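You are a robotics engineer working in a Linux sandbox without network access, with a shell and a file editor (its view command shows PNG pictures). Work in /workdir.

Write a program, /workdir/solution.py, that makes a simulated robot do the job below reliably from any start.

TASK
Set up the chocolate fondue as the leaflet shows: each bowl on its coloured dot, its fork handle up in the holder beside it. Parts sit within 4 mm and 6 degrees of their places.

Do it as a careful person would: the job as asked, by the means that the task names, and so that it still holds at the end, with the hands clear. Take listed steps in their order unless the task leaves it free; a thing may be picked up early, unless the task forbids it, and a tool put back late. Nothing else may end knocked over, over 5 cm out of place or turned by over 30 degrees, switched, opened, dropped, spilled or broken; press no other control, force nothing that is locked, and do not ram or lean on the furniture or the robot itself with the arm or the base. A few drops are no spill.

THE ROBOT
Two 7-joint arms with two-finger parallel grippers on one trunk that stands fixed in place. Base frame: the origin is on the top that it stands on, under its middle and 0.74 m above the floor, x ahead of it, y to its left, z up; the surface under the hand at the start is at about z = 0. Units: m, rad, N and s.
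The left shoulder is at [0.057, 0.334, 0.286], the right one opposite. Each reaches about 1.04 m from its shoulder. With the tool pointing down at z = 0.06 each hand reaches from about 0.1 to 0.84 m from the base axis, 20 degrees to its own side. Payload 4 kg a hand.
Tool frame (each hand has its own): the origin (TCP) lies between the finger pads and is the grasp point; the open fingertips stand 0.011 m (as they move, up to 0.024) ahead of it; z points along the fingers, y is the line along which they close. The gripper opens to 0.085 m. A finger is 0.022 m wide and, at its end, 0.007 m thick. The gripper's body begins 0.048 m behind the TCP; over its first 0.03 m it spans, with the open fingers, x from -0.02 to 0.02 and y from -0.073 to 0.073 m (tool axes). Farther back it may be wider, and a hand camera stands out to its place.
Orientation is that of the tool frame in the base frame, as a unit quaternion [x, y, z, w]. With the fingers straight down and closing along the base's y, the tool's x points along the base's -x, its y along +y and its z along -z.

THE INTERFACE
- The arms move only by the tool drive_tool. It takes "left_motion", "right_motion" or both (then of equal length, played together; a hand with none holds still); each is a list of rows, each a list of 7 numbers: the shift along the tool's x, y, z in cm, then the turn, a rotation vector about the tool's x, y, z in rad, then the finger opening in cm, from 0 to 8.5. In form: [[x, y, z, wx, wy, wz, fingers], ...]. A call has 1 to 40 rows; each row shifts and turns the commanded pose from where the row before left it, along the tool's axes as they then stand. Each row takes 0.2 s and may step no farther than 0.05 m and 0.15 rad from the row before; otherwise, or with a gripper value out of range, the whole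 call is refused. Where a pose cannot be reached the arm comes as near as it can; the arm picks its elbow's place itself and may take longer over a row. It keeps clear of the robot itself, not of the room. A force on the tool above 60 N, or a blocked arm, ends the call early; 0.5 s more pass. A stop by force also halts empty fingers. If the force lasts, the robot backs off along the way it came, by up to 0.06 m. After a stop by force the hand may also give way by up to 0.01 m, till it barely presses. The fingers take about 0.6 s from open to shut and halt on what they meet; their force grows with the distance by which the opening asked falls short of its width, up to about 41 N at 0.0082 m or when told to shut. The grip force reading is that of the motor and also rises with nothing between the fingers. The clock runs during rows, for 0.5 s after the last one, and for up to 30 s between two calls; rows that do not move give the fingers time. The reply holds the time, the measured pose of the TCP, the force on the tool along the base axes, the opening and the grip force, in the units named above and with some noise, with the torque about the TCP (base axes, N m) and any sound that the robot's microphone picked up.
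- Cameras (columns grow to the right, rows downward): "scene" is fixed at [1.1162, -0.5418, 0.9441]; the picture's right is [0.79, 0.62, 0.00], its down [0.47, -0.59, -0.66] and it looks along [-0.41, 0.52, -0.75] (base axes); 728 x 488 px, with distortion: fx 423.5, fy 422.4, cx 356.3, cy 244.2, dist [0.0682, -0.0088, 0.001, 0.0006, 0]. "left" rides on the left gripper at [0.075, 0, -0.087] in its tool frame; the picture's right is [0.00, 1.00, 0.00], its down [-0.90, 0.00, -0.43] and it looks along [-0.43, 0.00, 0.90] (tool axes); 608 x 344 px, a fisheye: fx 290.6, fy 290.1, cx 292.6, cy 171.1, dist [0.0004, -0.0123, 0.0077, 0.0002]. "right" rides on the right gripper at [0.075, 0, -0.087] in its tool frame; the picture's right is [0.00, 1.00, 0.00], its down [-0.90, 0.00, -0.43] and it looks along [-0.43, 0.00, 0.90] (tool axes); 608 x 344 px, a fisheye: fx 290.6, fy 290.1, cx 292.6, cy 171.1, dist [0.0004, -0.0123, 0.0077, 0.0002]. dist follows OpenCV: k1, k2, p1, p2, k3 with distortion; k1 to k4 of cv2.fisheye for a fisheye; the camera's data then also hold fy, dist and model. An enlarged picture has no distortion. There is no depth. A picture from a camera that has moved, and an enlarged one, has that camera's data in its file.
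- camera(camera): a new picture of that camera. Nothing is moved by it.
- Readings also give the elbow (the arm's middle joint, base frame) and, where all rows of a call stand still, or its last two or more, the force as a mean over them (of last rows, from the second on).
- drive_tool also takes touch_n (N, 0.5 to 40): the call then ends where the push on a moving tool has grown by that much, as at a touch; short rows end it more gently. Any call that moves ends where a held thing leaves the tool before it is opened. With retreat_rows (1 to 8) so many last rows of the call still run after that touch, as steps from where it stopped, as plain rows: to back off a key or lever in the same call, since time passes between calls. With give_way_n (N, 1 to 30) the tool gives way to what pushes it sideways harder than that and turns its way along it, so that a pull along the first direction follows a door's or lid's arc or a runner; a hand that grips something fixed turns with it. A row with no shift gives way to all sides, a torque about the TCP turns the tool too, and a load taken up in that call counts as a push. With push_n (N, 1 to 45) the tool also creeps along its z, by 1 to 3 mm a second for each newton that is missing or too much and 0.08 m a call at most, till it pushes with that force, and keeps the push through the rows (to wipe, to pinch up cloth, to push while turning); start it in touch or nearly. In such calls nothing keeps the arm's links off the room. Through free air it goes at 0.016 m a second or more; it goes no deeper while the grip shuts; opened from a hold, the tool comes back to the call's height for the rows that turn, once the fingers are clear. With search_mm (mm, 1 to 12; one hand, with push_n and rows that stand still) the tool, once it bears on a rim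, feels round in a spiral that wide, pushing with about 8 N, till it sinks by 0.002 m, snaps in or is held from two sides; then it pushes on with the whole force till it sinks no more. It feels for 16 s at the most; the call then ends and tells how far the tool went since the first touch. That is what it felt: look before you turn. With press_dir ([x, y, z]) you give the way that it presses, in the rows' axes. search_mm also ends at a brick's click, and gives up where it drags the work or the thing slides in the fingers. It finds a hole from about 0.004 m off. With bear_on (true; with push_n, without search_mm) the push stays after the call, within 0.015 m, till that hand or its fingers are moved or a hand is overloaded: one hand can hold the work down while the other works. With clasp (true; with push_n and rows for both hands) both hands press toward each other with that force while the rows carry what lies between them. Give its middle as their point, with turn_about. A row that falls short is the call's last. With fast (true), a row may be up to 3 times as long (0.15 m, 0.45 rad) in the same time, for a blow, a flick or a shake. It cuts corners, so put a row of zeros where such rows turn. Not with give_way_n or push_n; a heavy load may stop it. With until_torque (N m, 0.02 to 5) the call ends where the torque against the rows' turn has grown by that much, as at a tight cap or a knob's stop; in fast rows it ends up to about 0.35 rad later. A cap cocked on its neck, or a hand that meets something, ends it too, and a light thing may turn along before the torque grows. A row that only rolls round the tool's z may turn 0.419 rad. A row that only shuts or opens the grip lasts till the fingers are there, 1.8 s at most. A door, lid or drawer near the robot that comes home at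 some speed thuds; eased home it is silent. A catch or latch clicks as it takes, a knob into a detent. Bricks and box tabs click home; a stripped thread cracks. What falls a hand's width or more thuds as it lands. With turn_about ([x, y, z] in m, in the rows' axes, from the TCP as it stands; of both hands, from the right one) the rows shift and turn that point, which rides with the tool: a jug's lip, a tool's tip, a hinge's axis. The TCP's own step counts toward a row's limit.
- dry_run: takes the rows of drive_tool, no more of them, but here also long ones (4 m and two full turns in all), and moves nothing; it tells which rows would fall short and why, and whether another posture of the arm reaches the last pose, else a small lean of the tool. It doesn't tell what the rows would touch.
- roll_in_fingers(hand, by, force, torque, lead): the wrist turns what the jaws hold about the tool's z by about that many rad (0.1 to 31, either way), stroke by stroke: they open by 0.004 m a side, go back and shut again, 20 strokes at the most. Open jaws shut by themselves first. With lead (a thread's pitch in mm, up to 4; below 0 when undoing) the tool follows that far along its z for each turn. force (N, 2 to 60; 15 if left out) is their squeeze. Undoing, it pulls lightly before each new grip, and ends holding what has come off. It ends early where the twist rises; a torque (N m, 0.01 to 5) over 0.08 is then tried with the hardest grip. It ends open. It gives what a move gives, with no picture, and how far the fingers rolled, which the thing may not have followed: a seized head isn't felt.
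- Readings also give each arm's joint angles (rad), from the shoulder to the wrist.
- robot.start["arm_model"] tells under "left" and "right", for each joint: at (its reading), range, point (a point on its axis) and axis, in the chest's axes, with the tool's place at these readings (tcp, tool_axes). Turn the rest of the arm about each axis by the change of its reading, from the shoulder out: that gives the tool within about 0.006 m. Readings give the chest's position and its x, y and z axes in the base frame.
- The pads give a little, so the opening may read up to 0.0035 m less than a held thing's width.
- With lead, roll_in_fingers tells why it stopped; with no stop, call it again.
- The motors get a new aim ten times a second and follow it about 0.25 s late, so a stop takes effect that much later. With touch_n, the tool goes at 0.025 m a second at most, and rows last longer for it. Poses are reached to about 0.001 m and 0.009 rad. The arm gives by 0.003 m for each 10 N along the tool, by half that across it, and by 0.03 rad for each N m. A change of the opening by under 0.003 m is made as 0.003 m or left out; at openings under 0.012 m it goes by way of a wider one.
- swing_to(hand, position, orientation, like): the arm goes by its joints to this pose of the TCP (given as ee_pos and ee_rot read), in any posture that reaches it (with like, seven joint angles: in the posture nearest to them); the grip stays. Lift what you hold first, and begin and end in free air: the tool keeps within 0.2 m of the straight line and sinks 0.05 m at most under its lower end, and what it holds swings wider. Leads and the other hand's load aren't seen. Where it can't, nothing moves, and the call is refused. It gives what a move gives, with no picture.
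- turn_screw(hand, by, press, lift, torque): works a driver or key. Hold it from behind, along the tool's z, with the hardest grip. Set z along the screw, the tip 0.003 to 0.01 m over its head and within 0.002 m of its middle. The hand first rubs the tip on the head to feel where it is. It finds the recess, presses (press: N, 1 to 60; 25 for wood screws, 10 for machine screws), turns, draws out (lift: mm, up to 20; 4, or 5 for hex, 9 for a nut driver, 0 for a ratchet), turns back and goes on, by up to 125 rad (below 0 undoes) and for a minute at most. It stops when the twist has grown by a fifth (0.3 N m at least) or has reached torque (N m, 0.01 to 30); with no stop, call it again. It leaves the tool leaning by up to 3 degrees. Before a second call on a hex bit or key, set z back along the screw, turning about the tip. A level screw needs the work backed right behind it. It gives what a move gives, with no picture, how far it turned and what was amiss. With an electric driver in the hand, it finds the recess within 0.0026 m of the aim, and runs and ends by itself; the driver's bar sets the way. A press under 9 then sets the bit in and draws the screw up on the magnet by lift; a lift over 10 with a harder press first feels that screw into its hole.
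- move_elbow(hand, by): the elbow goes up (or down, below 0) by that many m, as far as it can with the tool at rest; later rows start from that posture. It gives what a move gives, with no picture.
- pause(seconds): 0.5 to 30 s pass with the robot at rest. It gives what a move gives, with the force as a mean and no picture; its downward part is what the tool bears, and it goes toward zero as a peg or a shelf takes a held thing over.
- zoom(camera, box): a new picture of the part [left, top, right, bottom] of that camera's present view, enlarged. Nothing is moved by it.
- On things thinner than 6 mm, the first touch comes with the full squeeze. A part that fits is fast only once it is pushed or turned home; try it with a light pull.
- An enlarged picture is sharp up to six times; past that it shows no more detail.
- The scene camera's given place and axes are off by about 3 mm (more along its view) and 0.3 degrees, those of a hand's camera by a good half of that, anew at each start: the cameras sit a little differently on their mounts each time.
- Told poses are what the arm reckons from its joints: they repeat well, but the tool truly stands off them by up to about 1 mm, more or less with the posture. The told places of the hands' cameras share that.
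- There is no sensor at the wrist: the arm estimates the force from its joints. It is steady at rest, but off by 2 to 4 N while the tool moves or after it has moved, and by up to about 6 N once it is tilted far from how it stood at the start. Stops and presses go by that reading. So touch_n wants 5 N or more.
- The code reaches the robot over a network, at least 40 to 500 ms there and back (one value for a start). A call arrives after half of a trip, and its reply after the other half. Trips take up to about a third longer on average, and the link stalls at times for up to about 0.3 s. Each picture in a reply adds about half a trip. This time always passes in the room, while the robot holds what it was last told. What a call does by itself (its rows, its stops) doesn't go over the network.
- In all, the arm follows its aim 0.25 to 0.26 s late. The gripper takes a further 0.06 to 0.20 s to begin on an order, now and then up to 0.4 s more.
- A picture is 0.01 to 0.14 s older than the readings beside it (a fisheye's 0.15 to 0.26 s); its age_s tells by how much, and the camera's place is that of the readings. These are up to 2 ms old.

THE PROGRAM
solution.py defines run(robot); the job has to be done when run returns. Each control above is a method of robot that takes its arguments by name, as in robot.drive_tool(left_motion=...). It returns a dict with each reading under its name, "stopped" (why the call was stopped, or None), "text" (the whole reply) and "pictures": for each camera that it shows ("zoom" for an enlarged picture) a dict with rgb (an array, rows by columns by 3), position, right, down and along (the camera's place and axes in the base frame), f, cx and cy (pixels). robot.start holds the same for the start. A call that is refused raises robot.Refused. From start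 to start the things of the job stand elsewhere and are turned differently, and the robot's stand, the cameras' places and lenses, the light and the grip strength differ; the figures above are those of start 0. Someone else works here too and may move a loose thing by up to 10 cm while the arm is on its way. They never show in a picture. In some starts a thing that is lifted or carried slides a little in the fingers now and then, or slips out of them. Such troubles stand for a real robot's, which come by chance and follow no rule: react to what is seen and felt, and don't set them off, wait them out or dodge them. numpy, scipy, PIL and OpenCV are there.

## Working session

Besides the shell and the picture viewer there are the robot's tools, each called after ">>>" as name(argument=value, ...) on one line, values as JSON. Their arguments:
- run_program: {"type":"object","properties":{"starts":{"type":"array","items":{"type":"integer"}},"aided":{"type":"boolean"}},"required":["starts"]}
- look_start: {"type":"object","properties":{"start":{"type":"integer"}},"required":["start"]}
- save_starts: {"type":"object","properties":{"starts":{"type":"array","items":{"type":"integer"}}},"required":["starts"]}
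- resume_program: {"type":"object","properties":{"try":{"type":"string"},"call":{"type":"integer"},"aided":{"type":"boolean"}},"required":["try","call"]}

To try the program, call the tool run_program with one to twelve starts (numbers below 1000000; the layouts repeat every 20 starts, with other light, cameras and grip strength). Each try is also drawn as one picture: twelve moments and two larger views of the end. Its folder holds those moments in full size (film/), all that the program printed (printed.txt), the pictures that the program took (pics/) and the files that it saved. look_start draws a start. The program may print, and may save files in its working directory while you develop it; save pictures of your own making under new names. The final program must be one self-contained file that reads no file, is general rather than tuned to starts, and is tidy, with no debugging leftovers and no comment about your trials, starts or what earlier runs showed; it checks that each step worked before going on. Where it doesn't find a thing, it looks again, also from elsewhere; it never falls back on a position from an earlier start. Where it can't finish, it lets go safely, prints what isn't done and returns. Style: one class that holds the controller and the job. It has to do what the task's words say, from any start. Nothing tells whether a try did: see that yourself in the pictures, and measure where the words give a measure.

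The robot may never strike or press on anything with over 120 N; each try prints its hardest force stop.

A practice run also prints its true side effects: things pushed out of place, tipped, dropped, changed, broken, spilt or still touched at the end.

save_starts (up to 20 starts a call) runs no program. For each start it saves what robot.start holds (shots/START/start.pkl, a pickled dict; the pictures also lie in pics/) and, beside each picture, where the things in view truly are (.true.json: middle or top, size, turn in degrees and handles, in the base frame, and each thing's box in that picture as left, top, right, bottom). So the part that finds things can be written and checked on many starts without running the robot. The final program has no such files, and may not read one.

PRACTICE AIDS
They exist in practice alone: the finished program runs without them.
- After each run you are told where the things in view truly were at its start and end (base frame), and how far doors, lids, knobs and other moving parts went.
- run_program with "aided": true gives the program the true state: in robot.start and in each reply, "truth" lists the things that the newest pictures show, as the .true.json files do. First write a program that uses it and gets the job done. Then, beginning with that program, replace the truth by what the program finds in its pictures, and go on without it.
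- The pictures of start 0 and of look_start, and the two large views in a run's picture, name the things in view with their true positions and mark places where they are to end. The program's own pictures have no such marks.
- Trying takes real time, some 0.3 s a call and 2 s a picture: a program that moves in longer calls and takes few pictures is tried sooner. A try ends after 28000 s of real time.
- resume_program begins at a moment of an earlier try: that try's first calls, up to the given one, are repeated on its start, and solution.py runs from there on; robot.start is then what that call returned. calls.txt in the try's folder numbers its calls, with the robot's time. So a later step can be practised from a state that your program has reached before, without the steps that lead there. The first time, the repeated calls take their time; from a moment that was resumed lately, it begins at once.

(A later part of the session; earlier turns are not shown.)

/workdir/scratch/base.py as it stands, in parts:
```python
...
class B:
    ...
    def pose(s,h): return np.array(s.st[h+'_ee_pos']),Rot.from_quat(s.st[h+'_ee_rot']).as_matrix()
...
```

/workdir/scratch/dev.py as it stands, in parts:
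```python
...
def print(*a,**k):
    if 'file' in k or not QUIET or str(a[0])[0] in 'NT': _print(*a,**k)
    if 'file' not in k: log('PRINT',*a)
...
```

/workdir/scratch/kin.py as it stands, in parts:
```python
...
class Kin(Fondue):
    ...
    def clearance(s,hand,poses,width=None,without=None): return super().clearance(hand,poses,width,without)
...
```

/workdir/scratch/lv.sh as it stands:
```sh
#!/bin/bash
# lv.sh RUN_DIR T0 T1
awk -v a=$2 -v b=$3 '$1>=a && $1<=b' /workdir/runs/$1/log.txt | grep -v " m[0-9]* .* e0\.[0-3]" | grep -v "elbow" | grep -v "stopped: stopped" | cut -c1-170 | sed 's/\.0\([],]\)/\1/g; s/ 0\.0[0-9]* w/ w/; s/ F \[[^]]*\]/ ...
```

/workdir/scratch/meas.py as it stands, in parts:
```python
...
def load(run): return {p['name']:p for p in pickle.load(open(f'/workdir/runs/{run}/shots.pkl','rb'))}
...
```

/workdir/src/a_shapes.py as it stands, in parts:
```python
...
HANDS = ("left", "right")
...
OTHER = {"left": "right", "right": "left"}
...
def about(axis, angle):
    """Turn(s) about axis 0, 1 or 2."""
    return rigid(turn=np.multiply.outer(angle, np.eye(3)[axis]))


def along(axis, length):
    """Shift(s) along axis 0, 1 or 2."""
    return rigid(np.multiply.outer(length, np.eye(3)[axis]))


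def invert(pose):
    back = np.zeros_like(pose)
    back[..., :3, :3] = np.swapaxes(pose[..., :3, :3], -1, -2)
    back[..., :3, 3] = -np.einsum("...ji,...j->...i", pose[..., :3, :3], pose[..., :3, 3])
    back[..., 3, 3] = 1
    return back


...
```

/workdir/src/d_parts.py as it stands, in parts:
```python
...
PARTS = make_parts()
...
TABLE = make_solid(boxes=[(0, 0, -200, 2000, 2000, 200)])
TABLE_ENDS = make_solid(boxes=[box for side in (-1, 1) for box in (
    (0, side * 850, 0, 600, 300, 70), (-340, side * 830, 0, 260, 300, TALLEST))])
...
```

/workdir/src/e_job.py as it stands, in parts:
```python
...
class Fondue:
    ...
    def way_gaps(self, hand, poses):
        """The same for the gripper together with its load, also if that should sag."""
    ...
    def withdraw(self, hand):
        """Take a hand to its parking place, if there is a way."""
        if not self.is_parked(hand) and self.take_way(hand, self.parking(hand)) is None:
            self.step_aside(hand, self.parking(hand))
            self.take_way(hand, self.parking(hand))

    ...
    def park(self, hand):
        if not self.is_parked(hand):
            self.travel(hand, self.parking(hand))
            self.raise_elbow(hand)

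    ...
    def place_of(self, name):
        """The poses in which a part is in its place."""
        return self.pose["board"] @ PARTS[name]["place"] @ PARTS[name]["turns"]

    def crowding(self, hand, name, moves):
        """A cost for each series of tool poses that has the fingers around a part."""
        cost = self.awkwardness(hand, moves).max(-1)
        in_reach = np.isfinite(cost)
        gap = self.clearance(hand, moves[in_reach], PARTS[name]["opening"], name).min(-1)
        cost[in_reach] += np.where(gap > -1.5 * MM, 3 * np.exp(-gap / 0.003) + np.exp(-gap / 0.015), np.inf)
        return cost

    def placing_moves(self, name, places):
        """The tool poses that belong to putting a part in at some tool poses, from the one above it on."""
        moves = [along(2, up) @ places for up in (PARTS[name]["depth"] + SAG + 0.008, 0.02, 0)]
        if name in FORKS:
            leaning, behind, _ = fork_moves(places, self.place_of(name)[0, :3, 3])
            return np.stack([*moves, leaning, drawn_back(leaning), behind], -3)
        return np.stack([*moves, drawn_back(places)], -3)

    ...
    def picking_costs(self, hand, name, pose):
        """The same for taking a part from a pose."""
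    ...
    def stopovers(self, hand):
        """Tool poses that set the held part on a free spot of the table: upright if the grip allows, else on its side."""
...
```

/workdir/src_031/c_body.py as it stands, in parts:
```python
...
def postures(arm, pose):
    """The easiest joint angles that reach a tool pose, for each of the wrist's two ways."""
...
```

```bash
cd /workdir && scratch/lv.sh 033_start12 1078 1295 | grep -v -E " m[0-9]* [a-z 0-9]+ \[[0-9]+, [0-9]+\]" | cut -c1-140 | head -70
```

```text
1078.2 #250 DROP leg 3 from [505, 45, 122] to [([515, 12, 35], 107), ([425, -10, 62], 0), ([526, -138, 29], 92)]
1078.2 #250 PRINT leg 3: the leg 3 was dropped
1078.2 #250 INSTALL leg 3
1078.2 #250 FIND leg 3
1078.2 #250 STEP_ASIDE right
1101.6 #251 drive r 11 t12 [584, 97, 102] w24.1 
1107.0 #252 drive r 22 [419, -420, 320] w24.1 [0.1, 0.2, 0.5, 1.7, -0.1, 1.3, 0.9]
1110.3 #253 drive l 12 [488, 122, 205] w85.1 
1114.3 #255 drive l 12 [492, -21, 209] w85.1 
1114.3 #256 spot leg 3 True 15.8s [504.5, 52.1, 44.5]
1114.3 #256 TAKE leg 3
1114.3 #256 plan left leg 3 0.015 3.5 0.4s None
1135.0 #257 drive l 15 [421, 419, 321] w85.1 [-0.3, 0.2, -0.1, 1.6, 0, 1.3, 1.8]
1135.0 #257 plan right leg 3 0.015 3.5 0.7s ((0), (8))
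1141.0 #258 drive r 22 [542, -68, 98] w24.1 [0.4, 0.9, 0.4, 1.5, -1.1, 1.3, -0.7]
1142.8 #259 drive r 1 [541, -67, 98] w85.1 
1142.8 #260 m1887 leg 3 [91] e0.51 p0.46 s0.88 d [-2.2, 0.8, 0.8] [-0, -0.1, 0.2] err[-0.3, 1, -1.8] tilt 107
1146.2 #261 drive r 8 [528, -57, 206] w85.1 
1150.0 #263 drive r 10 [499, 35, 213] w85.1 
1150.0 #264 spot pot tray False 2.1s False
1150.0 #264 spot leg 3 True 17.7s [502.5, 52.5, 45.6]
1174.4 #265 drive r 15 [420, -421, 318] w85.1 [0.5, 0.2, 0.9, 1.7, -0.2, 1.4, -0.1]
1175.7 #266 plan left leg 3 0.015 3.5 0.5s ((0), (9))
1180.2 #267 drive l 16 [528, -36, 116] w85.1 [0.7, 1.1, -0.1, 0.8, 0.3, 1.6, 0.5]
1180.2 #268 m1974 leg 3 [94] e0.62 p0.39 s0.99 d [0.5, 1.1, 0.2] [0, 0, -0] err[0.4, 1.1, 0.7] tilt 107
1182.8 #269 drive l 1 [528, -36, 117] w20.7 
1184.5 #270 drive l 4 [526, -22, 79] w20.7 
1186.8 #271 drive l 7 t9 [525, -18, 62] w20.7 
1188.7 #272 drive l 5 t9 [524, -14, 50] w20.7 
1190.5 #273 drive l 1 [524, -15, 52] err [0.6, -0.3, 2] w9.6 
1191.9 #274 PRINT leg 3: the leg 3 slipped out
1193.2 #275 drive l 1 [524, -14, 65] w5.9 
1195.3 #276 drive l 6 [524, -14, 110] w5.9 
1195.3 #276 INSTALL leg 3
1195.3 #276 FIND leg 3
1198.1 #277 drive l 9 [504, -59, 210] w5.9 
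1199.8 #278 drive l 1 [505, -60, 209] w85.1 
1204.1 #280 drive l 14 [454, -15, 210] w85.1 
1204.1 #281 spot leg 3 True 16.5s [504.2, 52.9, 45.2]
1204.1 #281 TAKE leg 3
1204.1 #281 plan left leg 3 0.015 3.5 0.5s None
1225.6 #282 drive l 15 [420, 420, 320] w85.1 [-0.3, 0.2, -0.1, 1.6, 0, 1.3, 1.8]
1226.8 #283 plan right leg 3 0.015 3.5 0.7s ((12), (8))
1231.3 #284 drive r 15 [538, -67, 98] w85.1 [0.4, 0.9, 0.5, 1.5, -1.2, 1.3, -0.7]
1231.3 #285 m2036 leg 3 [97] e0.61 p0.49 s0.97 d [-2.3, 0.6, 0.8] [0, -0.1, 0.5] err[0.2, 0.8, -1.7] tilt 108
1233.8 #286 drive r 1 [538, -68, 97] w20.7 
1235.6 #287 drive r 4 [530, -40, 68] w20.7 
1237.9 #288 drive r 7 t9 [527, -31, 54] w20.7 
1239.9 #289 drive r 5 t9 [525, -21, 46] w20.7 
1241.5 #290 drive r 1 [525, -22, 45] w11.5 
1243.8 #291 drive r 7 [525, -22, 100] w11.5 
1243.8 #291 PUT right leg 3
1248.4 #292 PRINT leg 3: the leg 3 slipped out
1249.7 #293 drive r 1 [518, 2, 124] w5.9 
1251.8 #294 drive r 6 [518, 2, 168] w5.9 
1251.8 #294 INSTALL leg 3
1251.8 #294 FIND leg 3
1255.8 #295 drive r 15 [419, -420, 321] w5.9 [0.3, 0.2, 0.6, 1.7, -0.1, 1.3, 0.9]
1260.5 #297 drive l 12 [484, 99, 205] w85.1 
1264.4 #299 drive l 12 [487, -45, 210] w85.1 
1264.4 #300 spot leg 3 True 17.4s [483.8, 19.5, 23]
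1264.4 #300 TAKE leg 3
1264.4 #300 plan left leg 3 0.015 3.5 0.2s None
1286.6 #301 drive l 15 [422, 420, 321] err [2.2, 0.2, 0.9] w85.1 [-0.2, 0.2, 0.1, 1.6, -0, 1.3, 1.8]
1288.0 #302 plan right leg 3 0.015 3.5 0.2s None
1288.0 #302 plan left leg 3 0.015 inf 0.2s None
1289.5 #303 plan right leg 3 0.015 inf 0.2s None
1289.5 #303 plan left leg 3 0.005 inf 0.2s None
1291.1 #304 plan right leg 3 0.005 inf 0.2s None
1291.1 #304 plan left leg 3 0.005 None 0.2s None
```

```bash
cd /workdir && scratch/lv.sh 033_start12 1780 1880 | grep -v -E " m[0-9]* [a-z 0-9]+ \[[0-9]+, [0-9]+\]" | cut -c1-140 | uniq | head -40
```

```text
1780.0 #499 drive l 4 [522, -124, 75] w53.3 
1787.7 #500 drive r 33 [500, -264, 133] w84.7 [-0.9, 0.9, -0.6, 1.9, -0.7, 0.8, 2.3]
1792.8 #502 drive r 3 [499, -263, 133] w84.7 
1797.2 #504 drive l 3 [520, -122, 71] w53.3 
1799.3 #505 drive r 3 [498, -263, 139] w84.7 
1804.7 #507 drive r 3 [497, -262, 138] w84.7 
1809.4 #509 drive l 7 t12 [521, -121, 56] w53.3 
1811.2 #510 drive l 4 t12 [522, -121, 54] err [1.4, 0.1, 4.9] w53.3 
1813.1 #511 drive l 5 t12 [522, -122, 48] err [1.1, -1.2, 2.7] w53.6 
1815.4 #512 drive l 9 t12 [520, -122, 42] err [-0.1, -1.5, 14.8] w52.5 
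1817.1 #513 drive l 4 [519, -120, 61] err [-1.6, 2.6, 0.1] w52.9 
1821.2 #514 drive r 3 [497, -261, 132] w84.7 
1826.6 #516 drive r 3 [496, -261, 133] w84.7 
1831.2 #518 drive l 6 t12 [518, -126, 50] w52.9 
1832.9 #519 drive l 4 t12 [518, -125, 44] w52.9 
1834.6 #520 drive l 4 t12 [519, -125, 44] err [0.5, 0, 3.5] w52.9 
1836.6 #521 drive l 9 t12 [518, -125, 44] err [-0.5, 0.4, 21] w52.9 
1838.1 #522 drive l 3 [518, -126, 56] w52.9 
1838.1 #523 m2348 red bowl [146] e0.55 p0.58 s0.30 d [-7, -5.2, 7.5] [-3.8, 7.5, 0.3] err[-3.8, -0.5, 1.2] tilt 1
1838.1 #523 m2349 red bowl [146] e0.57 p0.58 s0.31 d [-0.1, -0.1, 0.1] [-0.1, 0.2, 0] err[-3.8, -0.5, 1.3] tilt 1
1838.1 #523 m2350 board [146] e0.65 p0.23 s0.21 d [0.6, -0.5, 0.2] [0, -0, -0] err[1.2, -0.3, -1] tilt 0
1841.6 #524 PRINT red bowl: the left arm finds no free way
1841.6 #524 SET_DOWN left
1845.2 #525 drive r 13 [420, -421, 320] w84.7 
1845.2 #525 PRINT blue bowl: the left arm finds no free way
1845.2 #525 SET_DOWN left
1845.2 #525 PRINT blue bowl: the left arm finds no free way
1845.2 #525 SET_DOWN left
1845.2 #525 PRINT blue bowl: the left arm finds no free way
1845.2 #525 SET_DOWN left
1845.2 #525 PRINT blue bowl: the left arm finds no free way
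1845.2 #525 SET_DOWN left
1845.2 #525 PRINT blue bowl: the left arm finds no free way
1845.2 #525 SET_DOWN left
1845.2 #525 PRINT blue bowl: the left arm finds no free way
1845.2 #525 SET_DOWN left
1845.2 #525 PRINT blue bowl: the left arm finds no free way
1845.2 #525 SET_DOWN left
1845.2 #525 PRINT looking it over: the left arm finds no free way
1845.2 #525 SET_DOWN left
```

```bash
cd /workdir/scratch && cat kin.py | head -120; cat fuzz.py
```

```text
"""kinematic dry harness: python3 kin.py START [v]"""
import sys,json,pickle,time
exec(''.join(open(f'/workdir/src/{n}.py').read() for n in ['a_shapes','b_vision','c_body','d_parts','e_job']))
def layout(n):
    T=json.load(open(f'/workdir/shots/{n}/pics/000_scene.true.json'))['things']; P={}; k=0
    for t in T:
        nm=t['name']; c=np.array(t['centre']); yaw=np.radians(t['yaw']-90); z=t['foot_top_z'][0]
        if 'board' in nm: P['board']=rigid([*c[:2],0],[0,0,yaw])
        elif 'leg' in nm: k+=1; P[f'leg {k}']=rigid([*c[:2],z]); ly=yaw
        elif 'tealight' in nm: P['tealight']=rigid([*c[:2],z])
        elif 'ring' in nm: P['ring']=rigid([*c[:2],z],[0,0,yaw])@along(0,0.0073)
        elif 'fondue pot' in nm: P['pot']=rigid([*c[:2],z])
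        elif 'bowl' in nm: P[nm.split()[0]+' bowl']=rigid([*c[:2],z])
        elif 'fondue fork' in nm: P[nm.split()[0]+' fork']=rigid(c,[0,0,yaw])@about(1,np.pi/2)@along(2,-0.0855); fy=yaw
    P['pot tray']=rigid([*np.mean([P[f'leg {i}'][:2,3] for i in (1,2,3)],0),0],[0,0,ly])@rigid([-.0775,-.059,0])
    P['fork tray']=rigid([*np.mean([P[f][:2,3] for f in FORKS],0),0],[0,0,fy])@rigid([.088,.066,0])
    lf=[t for t in T if 'set leaflet' in t['name']]; rnd=np.random.default_rng(n+100*int(os.environ.get("SEED",0)))
    if lf and not os.environ.get("SEED"): F=rigid([*lf[0]['centre'][:2],0],[0,0,np.radians(lf[0]['yaw']-90)])
    else:
        b=P['board']; F=b@about(2,np.pi*(b[:3,0]@b[:3,3]<0))@rigid([rnd.uniform(-.28,-.235),rnd.uniform(-.1,.1) if n<20 else rnd.uniform(-.03,.03),0],[0,0,rnd.uniform(-.17,.17)])
    P['leaflet']=F@along(0,.0965)@LEAFLET_REST
    return P
import os; TIPS=int(os.environ.get("TIPS",0))
class R:
    class Refused(Exception): pass
class Kin(Fondue):
    def __init__(s,n,verbose=False):
        r=R(); r.start=pickle.load(open(f'/workdir/shots/{n}/start.pkl','rb')); super().__init__(r); s.true=layout(n); s.rows=0; s.v=verbose; s.notes=[]; s.carried={}
        for h in HANDS: s.tool[h]=forward(s.arm[h],s.angles[h][None])[0][0]
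    def log(s,*a):
        if s.v: print(*a)
    def drive(s,hand,path,**o):
        name=s.held[hand]; stop=None; t0=s.tool[hand]
        if name and o.get('touch_n'):
            E=path[-1]@s.grasp[name]; B=PARTS[name]['balls']; floor=s.place_of(name)[0][2,3] if length(E[:2,3]-s.place_of(name)[0][:2,3])<.01 else E[2,3]-(apply(E,B[:,:3])[:,2]-B[:,3]).min()
            low=(path@s.grasp[name])[:,2,3]<floor
            if low.any(): i=np.argmax(low); path=path[:i+1].copy(); path[-1,2,3]+=floor-(path[-1]@s.grasp[name])[2,3]; stop='touch'
        tr=follow(s.arm[hand],s.angles[hand],path,0.0); s.rows+=len(path)+3
        if tr is None: s.notes.append(f'CANNOT FOLLOW {hand} {name} {np.round(path[-1][:3,3],3)} {np.round(s.angles[hand],2)}'); tr=[s.angles[hand]]
        s.angles[hand]=tr[-1]; s.tool[hand]=path[-1]
        s.width[hand]=s.opening[hand] if not name else PARTS[name]['width']
        if s.gripping and s.opening[hand]==PARTS[s.gripping]['squeeze']: s.width[hand]=PARTS[s.gripping]['width']
        st=apart(np.concatenate([t0[None],path[:-1]]),path)
        if st[0].max()>.05 or st[1].max()>.15: s.notes.append(f'STEP {st[0].max():.3f} {st[1].max():.3f}')
        if name and len(path)==1 and path[0][2,3]<t0[2,3]-.001: s.tool[hand]=t0
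        if name: s.true[name]=s.held_pose(hand); s.carried[name]=max(s.carried.get(name,0),(path@s.grasp[name])[:,2,3].max())
        if len(path)>8: s.log('   drive',hand,len(path),np.round(path[-1][:3,3],3),np.round(tr[-1],1))
        return stop
    def swing_through(s,hand,steps):
        arm=s.arm[hand]; name=s.held[hand]; tr=trace(arm,s.angles[hand],[steps]); P=forward(arm,tr)[0]
        if slack(arm,steps).min()<0.05: s.notes.append('SWING LIMIT')
        s.rows+=5*(len(steps)*.85+abs(np.diff(tr,axis=0)).max(1).sum()/.36); s.angles[hand]=steps[-1]; s.tool[hand]=P[-1]; s.swings+=1
        if name: s.true[name]=s.held_pose(hand); s.carried[name]=max(s.carried.get(name,0),(P@s.grasp[name])[:,2,3].max())
        s.log('   swing',hand,len(steps),np.round(P[::7,:3,3],2).tolist(),np.round(tr[-1],1))
    gripping=None; swings=0
    def take(s,name):
        s.gripping=name; s.log('PICK',name)
        try: return super().take(name)
        finally: s.gripping=None
    def raise_elbow(s,hand):
        if abs(s.angles[hand][2])<=.5: return
        arm=s.arm[hand]; q=s.angles[hand].copy()
        for _ in range(150):
            tool,pts,ax=(p[0] for p in forward(arm,q[None])); J=np.c_[np.cross(ax,tool[:3,3]-pts),.3*ax]; n=np.linalg.svd(J.T)[2][-1]
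            dz=sum(n[j]*np.cross(ax[j],pts[3]-pts[j])[2] for j in range(3))
            if abs(dz)<.01: break
            t=follow(arm,q+.02*np.sign(dz)*n,s.tool[hand][None])
            if t is None: break
            q=t[-1]
        s.angles[hand]=q; s.rows+=10; s.log('   elbow',hand,np.round(q,1))
    def picture(s,hand,point=None,radius=None): return dict(hand=hand,pose=s.tool[hand]@s.mount[hand])
    def measure(s,name,views,guess,spread,pivot=None): return dict(pose=s.true[name],edge=.9,paint=.9,shown=.9,score=1.3,sides=2)
    def spot(s,name,views,point,astray=True):
        if abs(middle_of(SHAPES[name],s.true[name])-point)[:2].max()>.22: return False
        if name=='board': s.move_board(s.true[name])
        s.pose[name]=s.true[name]; s.missed.discard(name); return True
    def route(s,hand,goal,room=ROOM,most_strain=1.0):
        r=super().route(hand,goal,room,most_strain)
        if r is not None and room==ROOM and most_strain>1: s.notes.append(f'strained {hand} {s.held[hand]} {s.gripping}')
        if r is not None and room<ROOM: s.notes.append(f'tight {hand} {s.held[hand]} {s.gripping}')
        return r
    def take_way(s,hand,goals):
        r=super().take_way(hand,goals)
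        if r is None: s.notes.append(f'noway {hand} {s.held[hand]} {len(goals)}')
        return r
    def tip(s,name):
        a=s.random.uniform(0,6.3); P=s.place_of(name)[0]; s.true[name]=P@about(2,a)@along(0,-.002)@about(1,.122) if s.rightings[name]<TIPS else P
    def stand_fork(s,hand,name,goal):
        super().stand_fork(hand,name,goal); s.tip(name); s.hands+='%d'%round(np.degrees(np.arctan2(*goal[1::-1,2])))
    def right_fork(s,name):
        s.log('RIGHT',name); h=super().right_fork(name); s.tip(name); s.hands+=h[0].upper(); return h
    def clearance(s,hand,poses,width=None,without=None): return super().clearance(hand,poses,width,without)
    def plan_pick(s,hand,name,room,most):
        r=super().plan_pick(hand,name,room,most)
        if r and (not most or most>4): s.notes.append(f'costly {hand} {name} {r[1]}')
        return r
    def set_down(s,hand):
        s.hands+='_'; s.log('SETDOWN'); return super().set_down(hand)
    def put(s,hand,name):
        s.log('PUT',hand,name); s.hands=getattr(s,'hands','')+hand[0]; return super().put(hand,name)
def fit_mount(views,boards): return boards[0],np.eye(4)
def one(n,v=False):
    import io,contextlib
    t=time.time(); k=Kin(n,v); out=io.StringIO()
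    with contextlib.redirect_stdout(sys.stdout if v else out): k.work()
    return f"{n} board {np.round(k.true['board'][:2,3],2)} {k.hands} sw {k.swings} sim {k.rows*.2:.0f}s cpu {time.time()-t:.0f}s top {[int(z*1000) for z in k.carried.values()]} {[l for l in out.getvalue().strip().splitlines() if "t stand in" not in l][-4:]} {k.notes[:8]}"
if __name__=='__main__':
    if len(sys.argv)>1: print(one(int(sys.argv[1]),len(sys.argv)>2))
    else:
        from multiprocessing import Pool
        for r in Pool().imap(one,[23,28]+[n for n in range(20) if n not in (3,8)]): print(r,flush=True)
"""fallen parts: fuzz.py KIND N0 N1 [v]"""
import sys; sys.path.insert(0,'/workdir/scratch')
from kin import *
import io,contextlib
ORDER=list(PARTS)[:10]+['red fork','green fork','blue fork','yellow fork']
def trial(a,v=False):
    kind,i=a; rnd=np.random.default_rng(i); n=[0,1,2,23,4,5,6,7,28,9,10,11,12,13,14,15,16,17,18][rnd.integers(19)]; k=Kin(n,v); k.hands=''
    side=kind.endswith('-'); name=str(rnd.choice([p for p in ORDER if kind.rstrip('-') in p]))
    k.pose=dict(k.true); k.row=k.pose['board']; k.keep_out=[(TABLE,np.eye(4)),(TABLE_ENDS,k.row)]
    for p in ORDER[:ORDER.index(name)]: k.true[p]=k.pose[p]=k.place_of(p)[0]; k.done.add(p)
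    sh=SHAPES[name]; balls=PARTS[name]['balls']; S=[(SHAPES[p],P) for p,P in k.true.items() if p!=name]
    for _ in range(2000):
        c=middle_of(sh,k.true[name])+rnd.uniform()*(k.place_of(name)[0,:3,3]-middle_of(sh,k.true[name]))+rnd.normal(size=3)*.04
        rest=along(2,sh['high'][0])@about(1,np.pi/2)@along(2,-sh['middle']) if side else np.eye(4)
        for z in (0,.005,.018):
            P=rigid([*c[:2],z],[0,0,rnd.uniform(0,6.3)])@rest
            if (gaps(S,apply(P,balls[:,:3]))-balls[:,3]).min()>-.0005: break
        else: continue
        if z==0 or gaps(S,np.array([*c[:2],z-.002]))<0: break
    k.true[name]=P; k.pose[name]=rigid(rnd.normal(size=3)*.03*[1,1,0]+[0,0,.08])@P; k.missed.add(name)
    out=io.StringIO(); t=time.time()
    with contextlib.redirect_stdout(sys.stdout if v else out): ok=k.attempt(name,lambda:k.install(name),5)
    L=invert(k.row)@P
    return ok,f"{i} L{n} {name} at {np.round(middle_of(sh,L)*1000)} dir {np.degrees(np.arctan2(*L[1::-1,2])):.0f} {ok} {k.hands} cpu {time.time()-t:.0f}s {sorted(set(l.split(': ')[1] for l in out.getvalue().strip().splitlines()))}"
if __name__=='__main__':
    if len(sys.argv)>4: print(trial((sys.argv[1],int(sys.argv[2])),True))
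    else:
        from multiprocessing import Pool
        for kind in sys.argv[1].split(','):
            R_=Pool().map(trial,[(kind,i) for i in range(int(sys.argv[2]),int(sys.argv[3]))],1)
            print(kind,sum(r[0] for r in R_),'/',len(R_))
            for ok,r in R_:
                if not ok or r.count('_')>1: print('  ',r,flush=True)
```

```bash
cd /workdir && sed -n 1,169p src/a_shapes.py; cat src/c_body.py
```

```text
"""Set up the chocolate fondue in the leaflet's order: tealight, legs, ring, pot, bowls, forks.

Every thing is found by fitting its outline to the edges in a picture. The hand cameras are
calibrated on the board first. Each part is looked at before it is gripped, measured again in the
fingers above its place, lowered by touch, and checked after it is let go.
Poses are 4 x 4 matrices; lengths are in metres, except in the shape tables, which use millimetres.
"""
import itertools

import cv2
import numpy as np
from scipy.spatial import cKDTree
from scipy.spatial.transform import Rotation

MM = 0.001
HANDS = ("left", "right")
SIDE = {"left": 1.0, "right": -1.0}
OTHER = {"left": "right", "right": "left"}


# ---------------------------------------------------------------- rigid motions

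def rigid(shift=(0, 0, 0), turn=(0, 0, 0)):
    """Pose(s) from a shift and a rotation vector."""
    shift, turn = np.broadcast_arrays(np.asarray(shift, float), np.asarray(turn, float))
    pose = np.zeros(shift.shape[:-1] + (4, 4))
    axes = Rotation.from_rotvec(turn.reshape(-1, 3).copy()).as_matrix()
    pose[..., :3, :3] = axes.reshape(shift.shape + (3,))
    pose[..., :3, 3] = shift
    pose[..., 3, 3] = 1
    return pose


def axes_pose(origin, axes):
    """The pose with this origin and these x, y and z axes."""
    return rigid(origin, Rotation.from_matrix(np.transpose(axes)).as_rotvec())


def about(axis, angle):
    """Turn(s) about axis 0, 1 or 2."""
    return rigid(turn=np.multiply.outer(angle, np.eye(3)[axis]))


def along(axis, length):
    """Shift(s) along axis 0, 1 or 2."""
    return rigid(np.multiply.outer(length, np.eye(3)[axis]))


def invert(pose):
    back = np.zeros_like(pose)
    back[..., :3, :3] = np.swapaxes(pose[..., :3, :3], -1, -2)
    back[..., :3, 3] = -np.einsum("...ji,...j->...i", pose[..., :3, :3], pose[..., :3, 3])
    back[..., 3, 3] = 1
    return back


def apply(pose, points):
    return points @ np.swapaxes(pose[..., :3, :3], -1, -2) + pose[..., None, :3, 3]


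def turn_of(pose):
    vectors = Rotation.from_matrix(pose[..., :3, :3].reshape(-1, 3, 3)).as_rotvec()
    return vectors.reshape(pose.shape[:-2] + (3,))


def squared(pose):
    """A pose rid of the rounding errors that would otherwise grow with each refit."""
    return rigid(pose[..., :3, 3], turn_of(pose))


def length(vectors):
    return np.sqrt((vectors * vectors).sum(-1))


def heading(direction):
    """A direction laid flat, with length 1."""
    flat = direction * [1, 1, 0]
    return flat / (length(flat)[..., None] + 1e-12)


def apart(a, b):
    """Distance and angle between poses."""
    return length(a[..., :3, 3] - b[..., :3, 3]), length(turn_of(invert(a) @ b))


def refined(path):
    """A path of poses with each step cut in three."""
    steps = invert(path[:-1]) @ path[1:]
    third = rigid(steps[:, :3, 3] / 3, turn_of(steps) / 3)
    between = np.stack([path[:-1], path[:-1] @ third, path[:-1] @ third @ third], 1)
    return np.concatenate([between.reshape(-1, 4, 4), path[-1:]])


def wrap(angle):
    return (angle + np.pi) % (2 * np.pi) - np.pi


def pointing(origin, direction):
    """A pose at an origin with its z along a direction."""
    return rigid(origin, lean_of(direction, 1.0))


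def lean_of(direction, sign=-1.0):
    """The shortest turn from the vertical (down or up, by the sign) to a direction."""
    side = np.cross([0, 0, sign], direction)
    return side / (length(side) + 1e-12) * np.arctan2(length(side), sign * direction[2])


def cheapest(costs, most):
    """The flat indices of the lowest costs that aren't endless."""
    return np.argsort(costs, None)[:min(most, np.isfinite(costs).sum())]


def full_turn(count):
    return np.arange(count) * 2 * np.pi / count


DOWN = about(1, np.pi)


# ---------------------------------------------------------------- shapes
# A shape has its z along its axis and its origin in the middle of its foot. It consists of
#   edges:  rows of point, direction and the normals of the two faces that meet there,
#   walls:  rows of x, y, z, radius and side, for the outline of round walls,
#   spots:  rows of colour, points and weight: where a colour shows (or, below 0, does not),
#   tubes:  x, y, inner and outer radius, lower and upper z; and boxes: middle and half sizes.

def circle(r, z, count, x=0.0, y=0.0):
    angles = full_turn(count) + 0.05
    return np.stack([x + r * np.cos(angles), y + r * np.sin(angles), np.full(count, float(z))], 1)


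def rim(r, z, count, x=0.0, y=0.0, face=1, wall=1):
    """A round edge between a face (1 up, -1 down, 0 hidden) and a wall (1 outer, -1 inner, 0 hidden)."""
    out = circle(1, 0, count)
    return np.hstack([circle(r, z, count, x, y) * MM, np.cross([0, 0, 1], out),
                      np.tile([0, 0, face], (count, 1)), wall * out])


def border(half_x, half_y, z, count, x=0.0, y=0.0):
    """The four upper edges of a box."""
    rows = []
    for out, side in ((np.array([1, 0, 0]), np.array([0, 1, 0])), (np.array([0, 1, 0]), np.array([1, 0, 0]))):
        for sign in (-1, 1):
            for share in np.linspace(-0.88, 0.88, count):
                point = (sign * out + share * side) * [half_x, half_y, 0] + [x, y, z]
                rows.append([*point * MM, *side, 0, 0, 1, 0, 0, 0])
    return np.array(rows)


def wall(r, low, high, count, x=0.0, y=0.0):
    return np.array([[x * MM, y * MM, z * MM, r * MM, side]
                     for z in np.linspace(low, high, count) for side in (-1, 1)])


def rod(low, high, count, x=0.0, y=0.0):
    return np.array([[x, y, z] for z in np.linspace(low, high, count)])


def make_solid(tubes=(), boxes=()):
    tubes, boxes = (np.array(rows, float).reshape(-1, 6) * MM for rows in (tubes, boxes))
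    x, y, _, r, low, high = tubes.T
    corners = np.vstack([boxes[:, :3] - boxes[:, 3:], boxes[:, :3] + boxes[:, 3:],
                         np.stack([x - r, y - r, low], 1), np.stack([x + r, y + r, high], 1)])
    return dict(tubes=tubes, boxes=boxes, low=corners.min(0), high=corners.max(0))


def make_shape(edges, spots, walls=(), tubes=(), boxes=(), middle=0.0, round_=False):
    return dict(make_solid(tubes, boxes), edges=np.vstack(edges), walls=np.vstack([np.zeros((0, 5)), *walls]),


# ---------------------------------------------------------------- the robot's body

def fingertip(width):
    """How far the fingertips stand ahead of the TCP at an opening."""
    return 0.024 - 0.013 * (max(width - 0.01, 0) / 0.075) ** 2


def hand_blocks(width):
    """Corner points of the pieces of the gripper that its own camera sees, in the tool's axes."""
    half, tip = width / 2 / MM, fingertip(width) / MM
    joint = (58 + 0.2 * half, -62 - 0.5 * half)
    pieces = [(11.5, [(half, tip), (half + 7.5, tip), (half, tip - 39), (half + 7.5, tip - 39)]),
              (8.0, [(half + 7, tip - 6), (half + 15, tip - 6), (half + 7, tip - 39), (half + 15, tip - 39)]),
              (15.0, [(half + 3, tip - 37), (half + 34, tip - 37), (half + 34, tip - 55), (half + 3, tip - 52)]),
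              (20.0, [(half + 1.5, tip - 40), (half + 14, tip - 37), (20, -76), (7, -76)]),
              (15.0, [(half + 17, tip - 46), (half + 34, tip - 42), (joint[0] + 9, joint[1]), (joint[0] - 12, joint[1])]),
              (16.0, [(0, -47), (24, -47), (42, -75), (0, -75)])]
    return [np.array([[x, side * y, z] for x in (-deep, deep) for y, z in corners]) * MM
            for deep, corners in pieces for side in (-1, 1)]


def hand_mask(view, width, mount):
    """Which pixels of a hand camera's picture the gripper leaves free."""
    hidden = np.zeros(view["rgb"].shape[:2], np.uint8)
    for block in hand_blocks(width):
        corners = np.clip(pixels(view, apply(invert(mount), block)), -3000, 3000).astype(np.int32)
        cv2.fillConvexPoly(hidden, cv2.convexHull(corners), 1)
    return cv2.dilate(hidden, np.ones((5, 5), np.uint8)) == 0


def hand_boxes(width):
    """The gripper as boxes in the tool's axes, in millimetres."""
    half, tip = width / 2 / MM, fingertip(width) / MM
    joint = -74 - 0.5 * half
    fingers = [(half + 3.6, tip - 19.5, 11, 3.6, 19.5), (half + 10.5, tip - 23, 8, 3.7, 16),
               (half + 18.5, tip - 46, 15, 15.5, 9), (50 + 0.25 * half, (joint + tip - 44) / 2, 16, 16, (tip - 44 - joint) / 2)]
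    return np.array([(0, side * y, z, *sizes) for y, z, *sizes in fingers for side in (-1, 1)]
                    + [(0, 0, -66, 20, 40, 18), (0, 0, -108, 36, 40, 30), (-42, 0, -98, 12, 19, 19),
                       (66, 0, -96, 32, 22, 16), (20, 0, -150, 59, 42, 13)], float)


def box_balls(boxes):
    """Balls (centre and radius) that fill boxes."""
    balls = []
    for centre, half in zip(boxes[:, :3], boxes[:, 3:]):
        r = half.min()
        ticks = [np.linspace(r - h, h - r, int(np.ceil(1.3 * (h - r) / r)) + 1) for h in half]
        for places, radius in ((ticks, r), ([(0.15 * r - h, h - 0.15 * r) for h in half], 0.15 * r)):
            points = centre + np.stack(np.meshgrid(*places), -1).reshape(-1, 3)
            balls.append(np.c_[points, np.full(len(points), radius)])
    return np.vstack(balls)


def hand_balls(width):
    """Balls that fill the gripper and the wrist behind it."""
    return np.vstack([box_balls(hand_boxes(width)), np.c_[rod(-205, -325, 5), np.full(5, 45)]]) * MM


def tube_balls(tubes):
    """Balls that line the outside of tubes."""
    balls = []
    for x, y, _, outer, low, high in tubes:
        r = min(outer, (high - low) / 2, 8 * MM)
        for z in np.linspace(low + r, high - r, int(np.ceil((high - low - 2 * r) / max(1.5 * r, 6 * MM))) + 1):
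            points = circle(outer - r, z, int(4 * (outer - r) / r) + 1, x, y)
            balls.append(np.c_[points, np.full(len(points), r)])
    return np.vstack(balls)


def gaps(solids, points, most=0.07):
    """The distance of points from the nearest of the solids, each a shape and its pose; below 0 inside."""
    flat = points.reshape(-1, 3)
    least = np.full(len(flat), most)
    for solid, pose in solids:
        local = apply(invert(pose), flat)
        near = np.flatnonzero(((local > solid["low"] - most) & (local < solid["high"] + most)).all(1))
        local = local[near]
        beyond = [abs(local - box[:3]) - box[3:] for box in solid["boxes"]]
        for x, y, inner, outer, low, high in solid["tubes"]:
            r = np.hypot(local[:, 0] - x, local[:, 1] - y)
            beyond.append(np.stack([np.maximum(r - outer, inner - r) if inner else r - outer,
                                    np.maximum(local[:, 2] - high, low - local[:, 2])], 1))
        for out in beyond:
            least[near] = np.minimum(least[near], length(np.maximum(out, 0)) + np.minimum(out.max(1), 0))
    return least.reshape(points.shape[:-1])


def make_arm(model, chest):
    """An arm's joints in the base frame, each as a twist, from the robot's own model."""
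    points, axes = apply(chest, np.array(model["point"])), np.array(model["axis"]) @ chest[:3, :3].T
    axes /= length(axes)[:, None]
    twists = np.zeros((7, 4, 4))
    twists[:, :3, :3] = np.cross(np.eye(3), axes[:, None])
    twists[:, :3, 3] = np.cross(points, axes)
    return dict(at=np.array(model["at"]), limits=np.array(model["range"]), points=points, axes=axes, twists=twists,
                tool=chest @ axes_pose(model["tcp"], model["tool_axes"]))


def forward(arm, angles):
    """The tool's pose and the joints' points and axes, for rows of joint angles."""
    turns = (angles - arm["at"])[..., None, None]
    steps = np.eye(4) + np.sin(turns) * arm["twists"] + (1 - np.cos(turns)) * (arm["twists"] @ arm["twists"])
    for joint in range(1, 7):
        steps[:, joint] = steps[:, joint - 1] @ steps[:, joint]
    points = np.einsum("njab,jb->nja", steps[..., :3, :3], arm["points"]) + steps[..., :3, 3]
    return steps[:, 6] @ arm["tool"], points, np.einsum("njab,jb->nja", steps[..., :3, :3], arm["axes"])


def least_change(slopes, miss):
    """The smallest step of the joints toward closing a miss."""
    square = slopes.transpose(0, 2, 1) @ slopes + 1e-5 * np.eye(miss.shape[1])
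    step = (slopes @ np.linalg.solve(square, miss[..., None]))[..., 0]
    return step * 0.5 / np.maximum(length(step), 0.5)[:, None]


def approach(arm, angles, pose):
    """One step of rows of joint angles toward a tool pose, and how far off they were."""
    tool, points, axes = forward(arm, angles)
    slopes = np.concatenate([np.cross(axes, tool[:, None, :3, 3] - points), 0.3 * axes], 2)
    miss = np.c_[pose[..., :3, 3] - tool[:, :3, 3], 0.3 * turn_of(pose @ invert(tool))]
    return angles + least_change(slopes, miss), length(miss)


def follow(arm, angles, path, spare=0.1):
    """The joint angles along a path of tool poses; None if the arm cannot follow with so much to spare."""
    angles, trail = np.array([angles], float), []
    least = min(slack(arm, angles)[0] - 0.02, spare)
    for pose in path:
        for _ in range(3):
            angles, miss = approach(arm, angles, pose)
        if miss[0] > 2 * MM or slack(arm, angles)[0] < least:
            return None
        trail.append(angles[0])
    return np.array(trail)


def postures(arm, pose):
    """The easiest joint angles that reach a tool pose, for each of the wrist's two ways."""
    angles = np.array([[0, 0.8, elbow, 1.5, twist, bend, roll] for elbow in (-0.5, 0.5) for twist in (-1.3, 0, 1.3)
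                       for bend in (-1.3, 1.3) for roll in (-1.8, 0, 1.8)])
    for _ in range(18):
        angles, miss = approach(arm, wrap(angles), pose)
    angles = angles[(miss < MM) & (slack(arm, angles) > 0.1) & (angles[:, 1] > 0) & (strain(angles) < 1)]
    angles = angles[np.argsort(strain(angles))]
    return angles[np.sort(np.unique(angles[:, 5] > 0, return_index=True)[1])]


def strain(angles):
    """Over 1 where the elbow has dropped far to a side, or the wrist is near an end of its travel."""
    return (abs(angles[..., [2, 4, 5, 6]]) / [1.15, 2.3, 1.85, 2.75]).max(-1)


def slack(arm, angles):
    """How far joint angles are from the nearest limit; a straight elbow counts as one."""
    room = np.minimum(angles - arm["limits"][:, 0], arm["limits"][:, 1] - angles).min(1)
    return np.minimum(room, angles[:, 3] - 0.2)


def links(arm, angles):
    """The arm's corners from its foot to the gripper, and points along it from the middle of the upper arm on."""
    tool, points, _ = forward(arm, angles)
    points[:, 0, 2], points[:, 6] = 0, tool[:, :3, 3] - 0.18 * tool[:, :3, 2]
    corners, shares = points[:, [0, 1, 2, 3, 5, 6]], np.linspace(0, 1, 7)[:, None, None, None]
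    return corners, np.concatenate(corners[:, 2:-1] * (1 - shares) + corners[:, 3:] * shares, 1)


def drawn_back(poses):
    """Where a tool goes after letting go: back along its fingers if it is level, else up."""
    level = poses[..., 2:3, 2:3] > -0.5
    return np.where(level, poses @ along(2, -0.03), along(2, 0.045) @ poses)


def eased(size):
    """The shares of a way, so many rows long, that are done after each row, with a gentle start and end."""
    rows = np.arange(int(np.ceil(size + 1.8)) if size > 0.3 else 1)
    steps = np.minimum(0.3 + 0.5 * np.minimum(rows, rows[::-1]), 1)
    return np.cumsum(steps) / steps.sum()


def stretch(a, b, pace, long_way=False):
    """Tool poses, one a row, straight from a to b; the tool may spin the long way round."""
    leans = [lean_of(pose[:3, 2]) for pose in (a, b)]
    first, last = (turn_of(rigid(turn=-lean) @ pose @ DOWN)[2] for lean, pose in zip(leans, (a, b)))
    spin = wrap(last - first)
    spin -= 2 * np.pi * np.sign(spin) * long_way
    shift = b[:3, 3] - a[:3, 3]
    shares = eased(max(length(shift) / pace, (abs(spin) + length(leans[1] - leans[0])) / min(0.14, 5 * pace)))[:, None]
    leaned = rigid(a[:3, 3] + shares * shift, leans[0] + shares * (leans[1] - leans[0]))
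    return leaned @ about(2, first + shares[:, 0] * spin) @ DOWN


def swing(arm, angles, posture):
    """Joint angles in a few steps to a posture. Shoulder and elbow keep the TCP near a straight line meanwhile."""
    steps = np.linspace(angles, posture, int(abs(posture - angles).max() / 0.6) + 2)
    line = np.linspace(*forward(arm, steps[[0, -1]])[0][:, :3, 3], len(steps))
    for _ in range(8):
        tool, points, axes = forward(arm, steps)
        slopes = np.cross(axes, tool[:, None, :3, 3] - points) * np.array([1, 1, 0, 1, 0, 0, 0])[:, None]
        steps += least_change(slopes, line - tool[:, :3, 3])
        steps[1:-1, 3] = np.clip(steps[1:-1, 3], 0.4, 2.3)
    return steps[1:]


def is_swing(stage):
    return stage.ndim == 2


def trace(arm, angles, way):
    """The joint angles along a way, whose stages are tool poses or a swing; None if the arm cannot take it."""
    trail = angles[None]
    for stage in way:
        if is_swing(stage):
            more = np.concatenate(np.linspace(np.vstack([trail[-1:], stage[:-1]]), stage, 8, axis=1)[:, 1:])
        else:
            more = follow(arm, trail[-1], stage)
        if more is None:
            return None
        trail = np.vstack([trail, more])
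    return trail
```

```bash
cd /workdir/scratch && cat > rep.py <<'E'
import sys; sys.path.insert(0,'/workdir/scratch')
from kin import *
def state(run,n,m):
    D=pickle.load(open(f'/workdir/runs/{run}/dev.pkl','rb')); M=D['meas'][m]; v=D['views'][M['views'][-1]]
    k=Kin(n,True); k.hands=''; k.pose=dict(M['pose']); k.true=dict(k.pose); b=k.pose['board']; k.row=b@about(2,np.pi*(b[:3,0]@b[:3,3]<0)); k.keep_out=[(TABLE,np.eye(4)),(TABLE_ENDS,k.row)]
    for h in HANDS:
        k.tool[h]=v['tool'][h]; P=postures(k.arm[h],k.tool[h])
        if len(P): k.angles[h]=P[0]
        else: print('no posture',h)
    return k,M,D
if __name__=='__main__':
    k,M,D=state('033_start12',12,2349)
    k.held['left']='red bowl'; k.width['left']=.053; k.grasp['red bowl']=invert(k.tool['left'])@M['result']['pose']; k.withdraw('right')
    print(np.round(M['result']['pose'],3))
    path=along(2,np.arange(0,.08,.005))@k.tool['left']; print(np.round(k.way_gaps('left',path)*1000,1), np.round(k.clearance('left',path)*1000,1))
    print({n:np.round(p[:3,3]*1000) for n,p in k.pose.items()})
    k,M,D=state('033_start12',12,2103)
    print(np.round(invert(k.row)@k.pose['leg 3'],3))
    for h in HANDS:
        k.park(OTHER[h]); part=PARTS['leg 3']
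        moves,cost=k.picking_costs(h,'leg 3',k.pose['leg 3']); print(np.round(cost.min(0),1))
        picks=moves[:,:,2]; ok=(abs(picks[...,2,1])<.55)&(picks[...,2,2]<-.55)
        g=np.where(ok,k.clearance(h,picks,part['opening'],'leg 3'),-1); print(np.round(g.max(0)*1000,1))
E
OMP_NUM_THREADS=1 python3 rep.py
```

```text
   swing right 5 [[0.5, -0.26, 0.13], [0.52, -0.31, 0.19], [0.56, -0.35, 0.32], [0.49, -0.36, 0.29], [0.44, -0.39, 0.28], [0.42, -0.42, 0.32]] [-0.3  0.2 -0.1  1.6  0.   1.3  1.8]
[[ 0.856 -0.5    0.133  0.512]
 [ 0.495  0.866  0.071 -0.127]
 [-0.15   0.005  0.989  0.05 ]
 [ 0.     0.     0.     1.   ]]
[12.1 16.8 21.6 25.  25.  25.  25.  25.  25.  25.  25.  25.  25.  25.
 25.  25. ] [12.1 16.8 21.6 25.  25.  25.  25.  25.  25.  25.  25.  25.  25.  25.
 25.  25. ]
{'board': array([480.,  -9.,  -1.]), 'leaflet': array([218., -15., 129.]), 'fork tray': array([501., 324.,   1.]), 'green bowl': array([527., 366.,   4.]), 'yellow bowl': array([478., 432.,   4.]), 'blue bowl': array([435., 368.,   3.]), 'green fork': array([412., 228.,  21.]), 'red fork': array([413., 289.,  22.]), 'yellow fork': array([413., 319.,  22.]), 'blue fork': array([413., 258.,  22.]), 'pot tray': array([ 560., -314.,    0.]), 'leg 2': array([ 676., -174.,   -4.]), 'ring': array([ 534., -261.,    5.]), 'pot': array([ 604., -390.,    5.]), 'tealight': array([480.,  -9.,  19.]), 'leg 1': array([423.,  -7.,  18.]), 'leg 3': array([484.,  22.,  23.])}
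[[-0.006 -0.101  0.995  0.004]
 [ 0.001  0.995  0.101  0.03 ]
 [-1.     0.002 -0.006  0.023]
 [ 0.     0.     0.     1.   ]]
[inf inf inf inf inf inf inf inf inf inf inf inf inf inf inf inf inf inf
 inf inf inf inf inf inf inf inf inf inf]
[-1.0e+03 -1.0e+03 -1.0e+03 -1.0e+03 -3.1e+00 -3.0e+00 -4.0e-01 -4.0e-01
 -3.0e+00 -3.1e+00 -1.6e+00 -3.0e+00 -3.0e+00 -3.0e+00 -3.0e+00 -1.6e+00
 -3.0e+00 -4.0e+00 -6.7e+00 -6.7e+00 -4.0e+00 -3.0e+00 -5.0e+00 -3.8e+00
 -3.5e+00 -3.5e+00 -3.8e+00 -5.0e+00]
   drive left 10 [0.42 0.42 0.32] [-0.2  0.2  0.   1.6 -0.   1.3  0.3]
[inf inf inf inf inf inf inf inf inf inf inf inf inf inf inf inf inf inf
 inf inf inf inf inf inf inf inf inf inf]
[-1.0e+03 -1.0e+03 -1.0e+03 -1.0e+03 -3.1e+00 -3.0e+00 -4.0e-01 -4.0e-01
 -3.0e+00 -3.1e+00 -1.6e+00 -3.0e+00 -3.0e+00 -3.0e+00 -3.0e+00 -1.6e+00
 -3.0e+00 -4.0e+00 -6.7e+00 -6.7e+00 -4.0e+00 -3.0e+00 -5.0e+00 -3.8e+00
 -3.5e+00 -3.5e+00 -3.8e+00 -5.0e+00]
```

```bash
cd /workdir/scratch && grep -E "drive l.*\[[-0-9., ]*\]$|swing l|elbow left" ../runs/033_start12/log.txt | tail -8 | cut -c1-200; tail -12 ../runs/033_start12/log.txt | cut -c1-160; cat > t.py <<'E'
from rep import *
k,M,D=state('033_start12',12,2349)
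k.held['left']='red bowl'; k.width['left']=.053; k.grasp['red bowl']=invert(k.tool['left'])@M['result']['pose']; k.withdraw('right')
print(np.round(k.grasp['red bowl'],3), k.angles['left'])
print(len(k.stopovers('left')))
moves = k.placing_moves('red bowl', k.place_of('red bowl') @ invert(k.grasp['red bowl']))
print(np.round(k.crowding('left','red bowl',moves),1)); print(np.round(k.clearance('left',moves[:,2],.068,'red bowl')*1000,1))
E
OMP_NUM_THREADS=1 python3 t.py
```

```text
1845.2 #525    elbow left [1.09, 1.06, 0.44, 1.03, -0.13, 1.09, -1.32]
1845.2 #525    elbow left [1.09, 1.06, 0.44, 1.03, -0.13, 1.09, -1.32]
1845.2 #525    elbow left [1.09, 1.06, 0.44, 1.03, -0.13, 1.09, -1.32]
1845.2 #525    elbow left [1.09, 1.06, 0.44, 1.03, -0.13, 1.09, -1.32]
1845.2 #525    elbow left [1.09, 1.06, 0.44, 1.03, -0.13, 1.09, -1.32]
1845.2 #525    elbow left [1.09, 1.06, 0.44, 1.03, -0.13, 1.09, -1.32]
1878.0 #529    drive l 22  [420.0, 422.0, 319.0] err [-0.4, 2.4, -0.8] 0.005 w68.4 F [-0.3, -3.3, -0.4] [0.3, 0.2, 0.7, 1.7, -0.1, 1.3, -0.1]
1879.2 #530    elbow left [0.33, 0.17, 0.7, 1.67, -0.11, 1.34, -0.13]
1845.2 #525    elbow left [1.09, 1.06, 0.44, 1.03, -0.13, 1.09, -1.32]
1845.2 #525    elbow left [1.09, 1.06, 0.44, 1.03, -0.13, 1.09, -1.32]
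1845.2 #525    elbow left [1.09, 1.06, 0.44, 1.03, -0.13, 1.09, -1.32]
1845.2 #525 PRINT putting down: the left arm finds no free way
1869.0 #526    stopped: stopped in row 8 (left hand): the force on the tool changed by as much as was asked; the commanded pose now li
1869.0 #526    drive l 21 {'touch_n': 8} [519.0, -125.0, 44.0] err [0.6, 0.1, 44.3] 0.002 w52.9 F [-0.9, -1.4, 0.4] 
1870.4 #527    drive l 1  [519.0, -126.0, 44.0] err [0.3, -0.3, 0.2] 0.002 w68.4 F [0.1, -2.4, -0.3] 
1872.5 #528    drive l 6  [518.0, -126.0, 89.0] err [-0.8, 0.0, -0.3] 0.003 w68.4 F [-1.4, -2.2, -2.0] 
1878.0 #529    drive l 22  [420.0, 422.0, 319.0] err [-0.4, 2.4, -0.8] 0.005 w68.4 F [-0.3, -3.3, -0.4] [0.3, 0.2, 0.7, 1.7, -0.1, 1.3, -0.1]
1879.2 #530    elbow left [0.33, 0.17, 0.7, 1.67, -0.11, 1.34, -0.13]
1879.2 #530 PRINT Not done: leg 2, leg 3, ring, pot, green bowl, red bowl, yellow bowl, blue bowl, green fork, red fork, yellow fork, blue fork
1879.2 #530 real 2582.532066822052 cpu 848.749268578
   swing right 5 [[0.5, -0.26, 0.13], [0.52, -0.31, 0.19], [0.56, -0.35, 0.32], [0.49, -0.36, 0.29], [0.44, -0.39, 0.28], [0.42, -0.42, 0.32]] [-0.3  0.2 -0.1  1.6  0.   1.3  1.8]
[[ 0.915 -0.006  0.404 -0.008]
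 [ 0.006 -1.    -0.028 -0.002]
 [ 0.404  0.028 -0.914  0.004]
 [ 0.     0.     0.     1.   ]] [ 1.00725939  1.038871    0.23980012  1.02391644  0.06850652  1.08245949
 -1.43710698]
0
[inf inf inf inf inf inf inf inf inf inf inf inf inf inf inf inf inf inf
 inf inf inf inf inf inf]
[-10.1 -10.1 -10.2 -12.2 -12.2 -12.2 -12.2 -12.2 -12.2 -12.2 -15.6 -12.2
 -12.2 -12.2 -12.2 -12.2 -12.2 -12.2 -12.2 -12.2 -12.3 -12.3 -10.1 -10.1]
```

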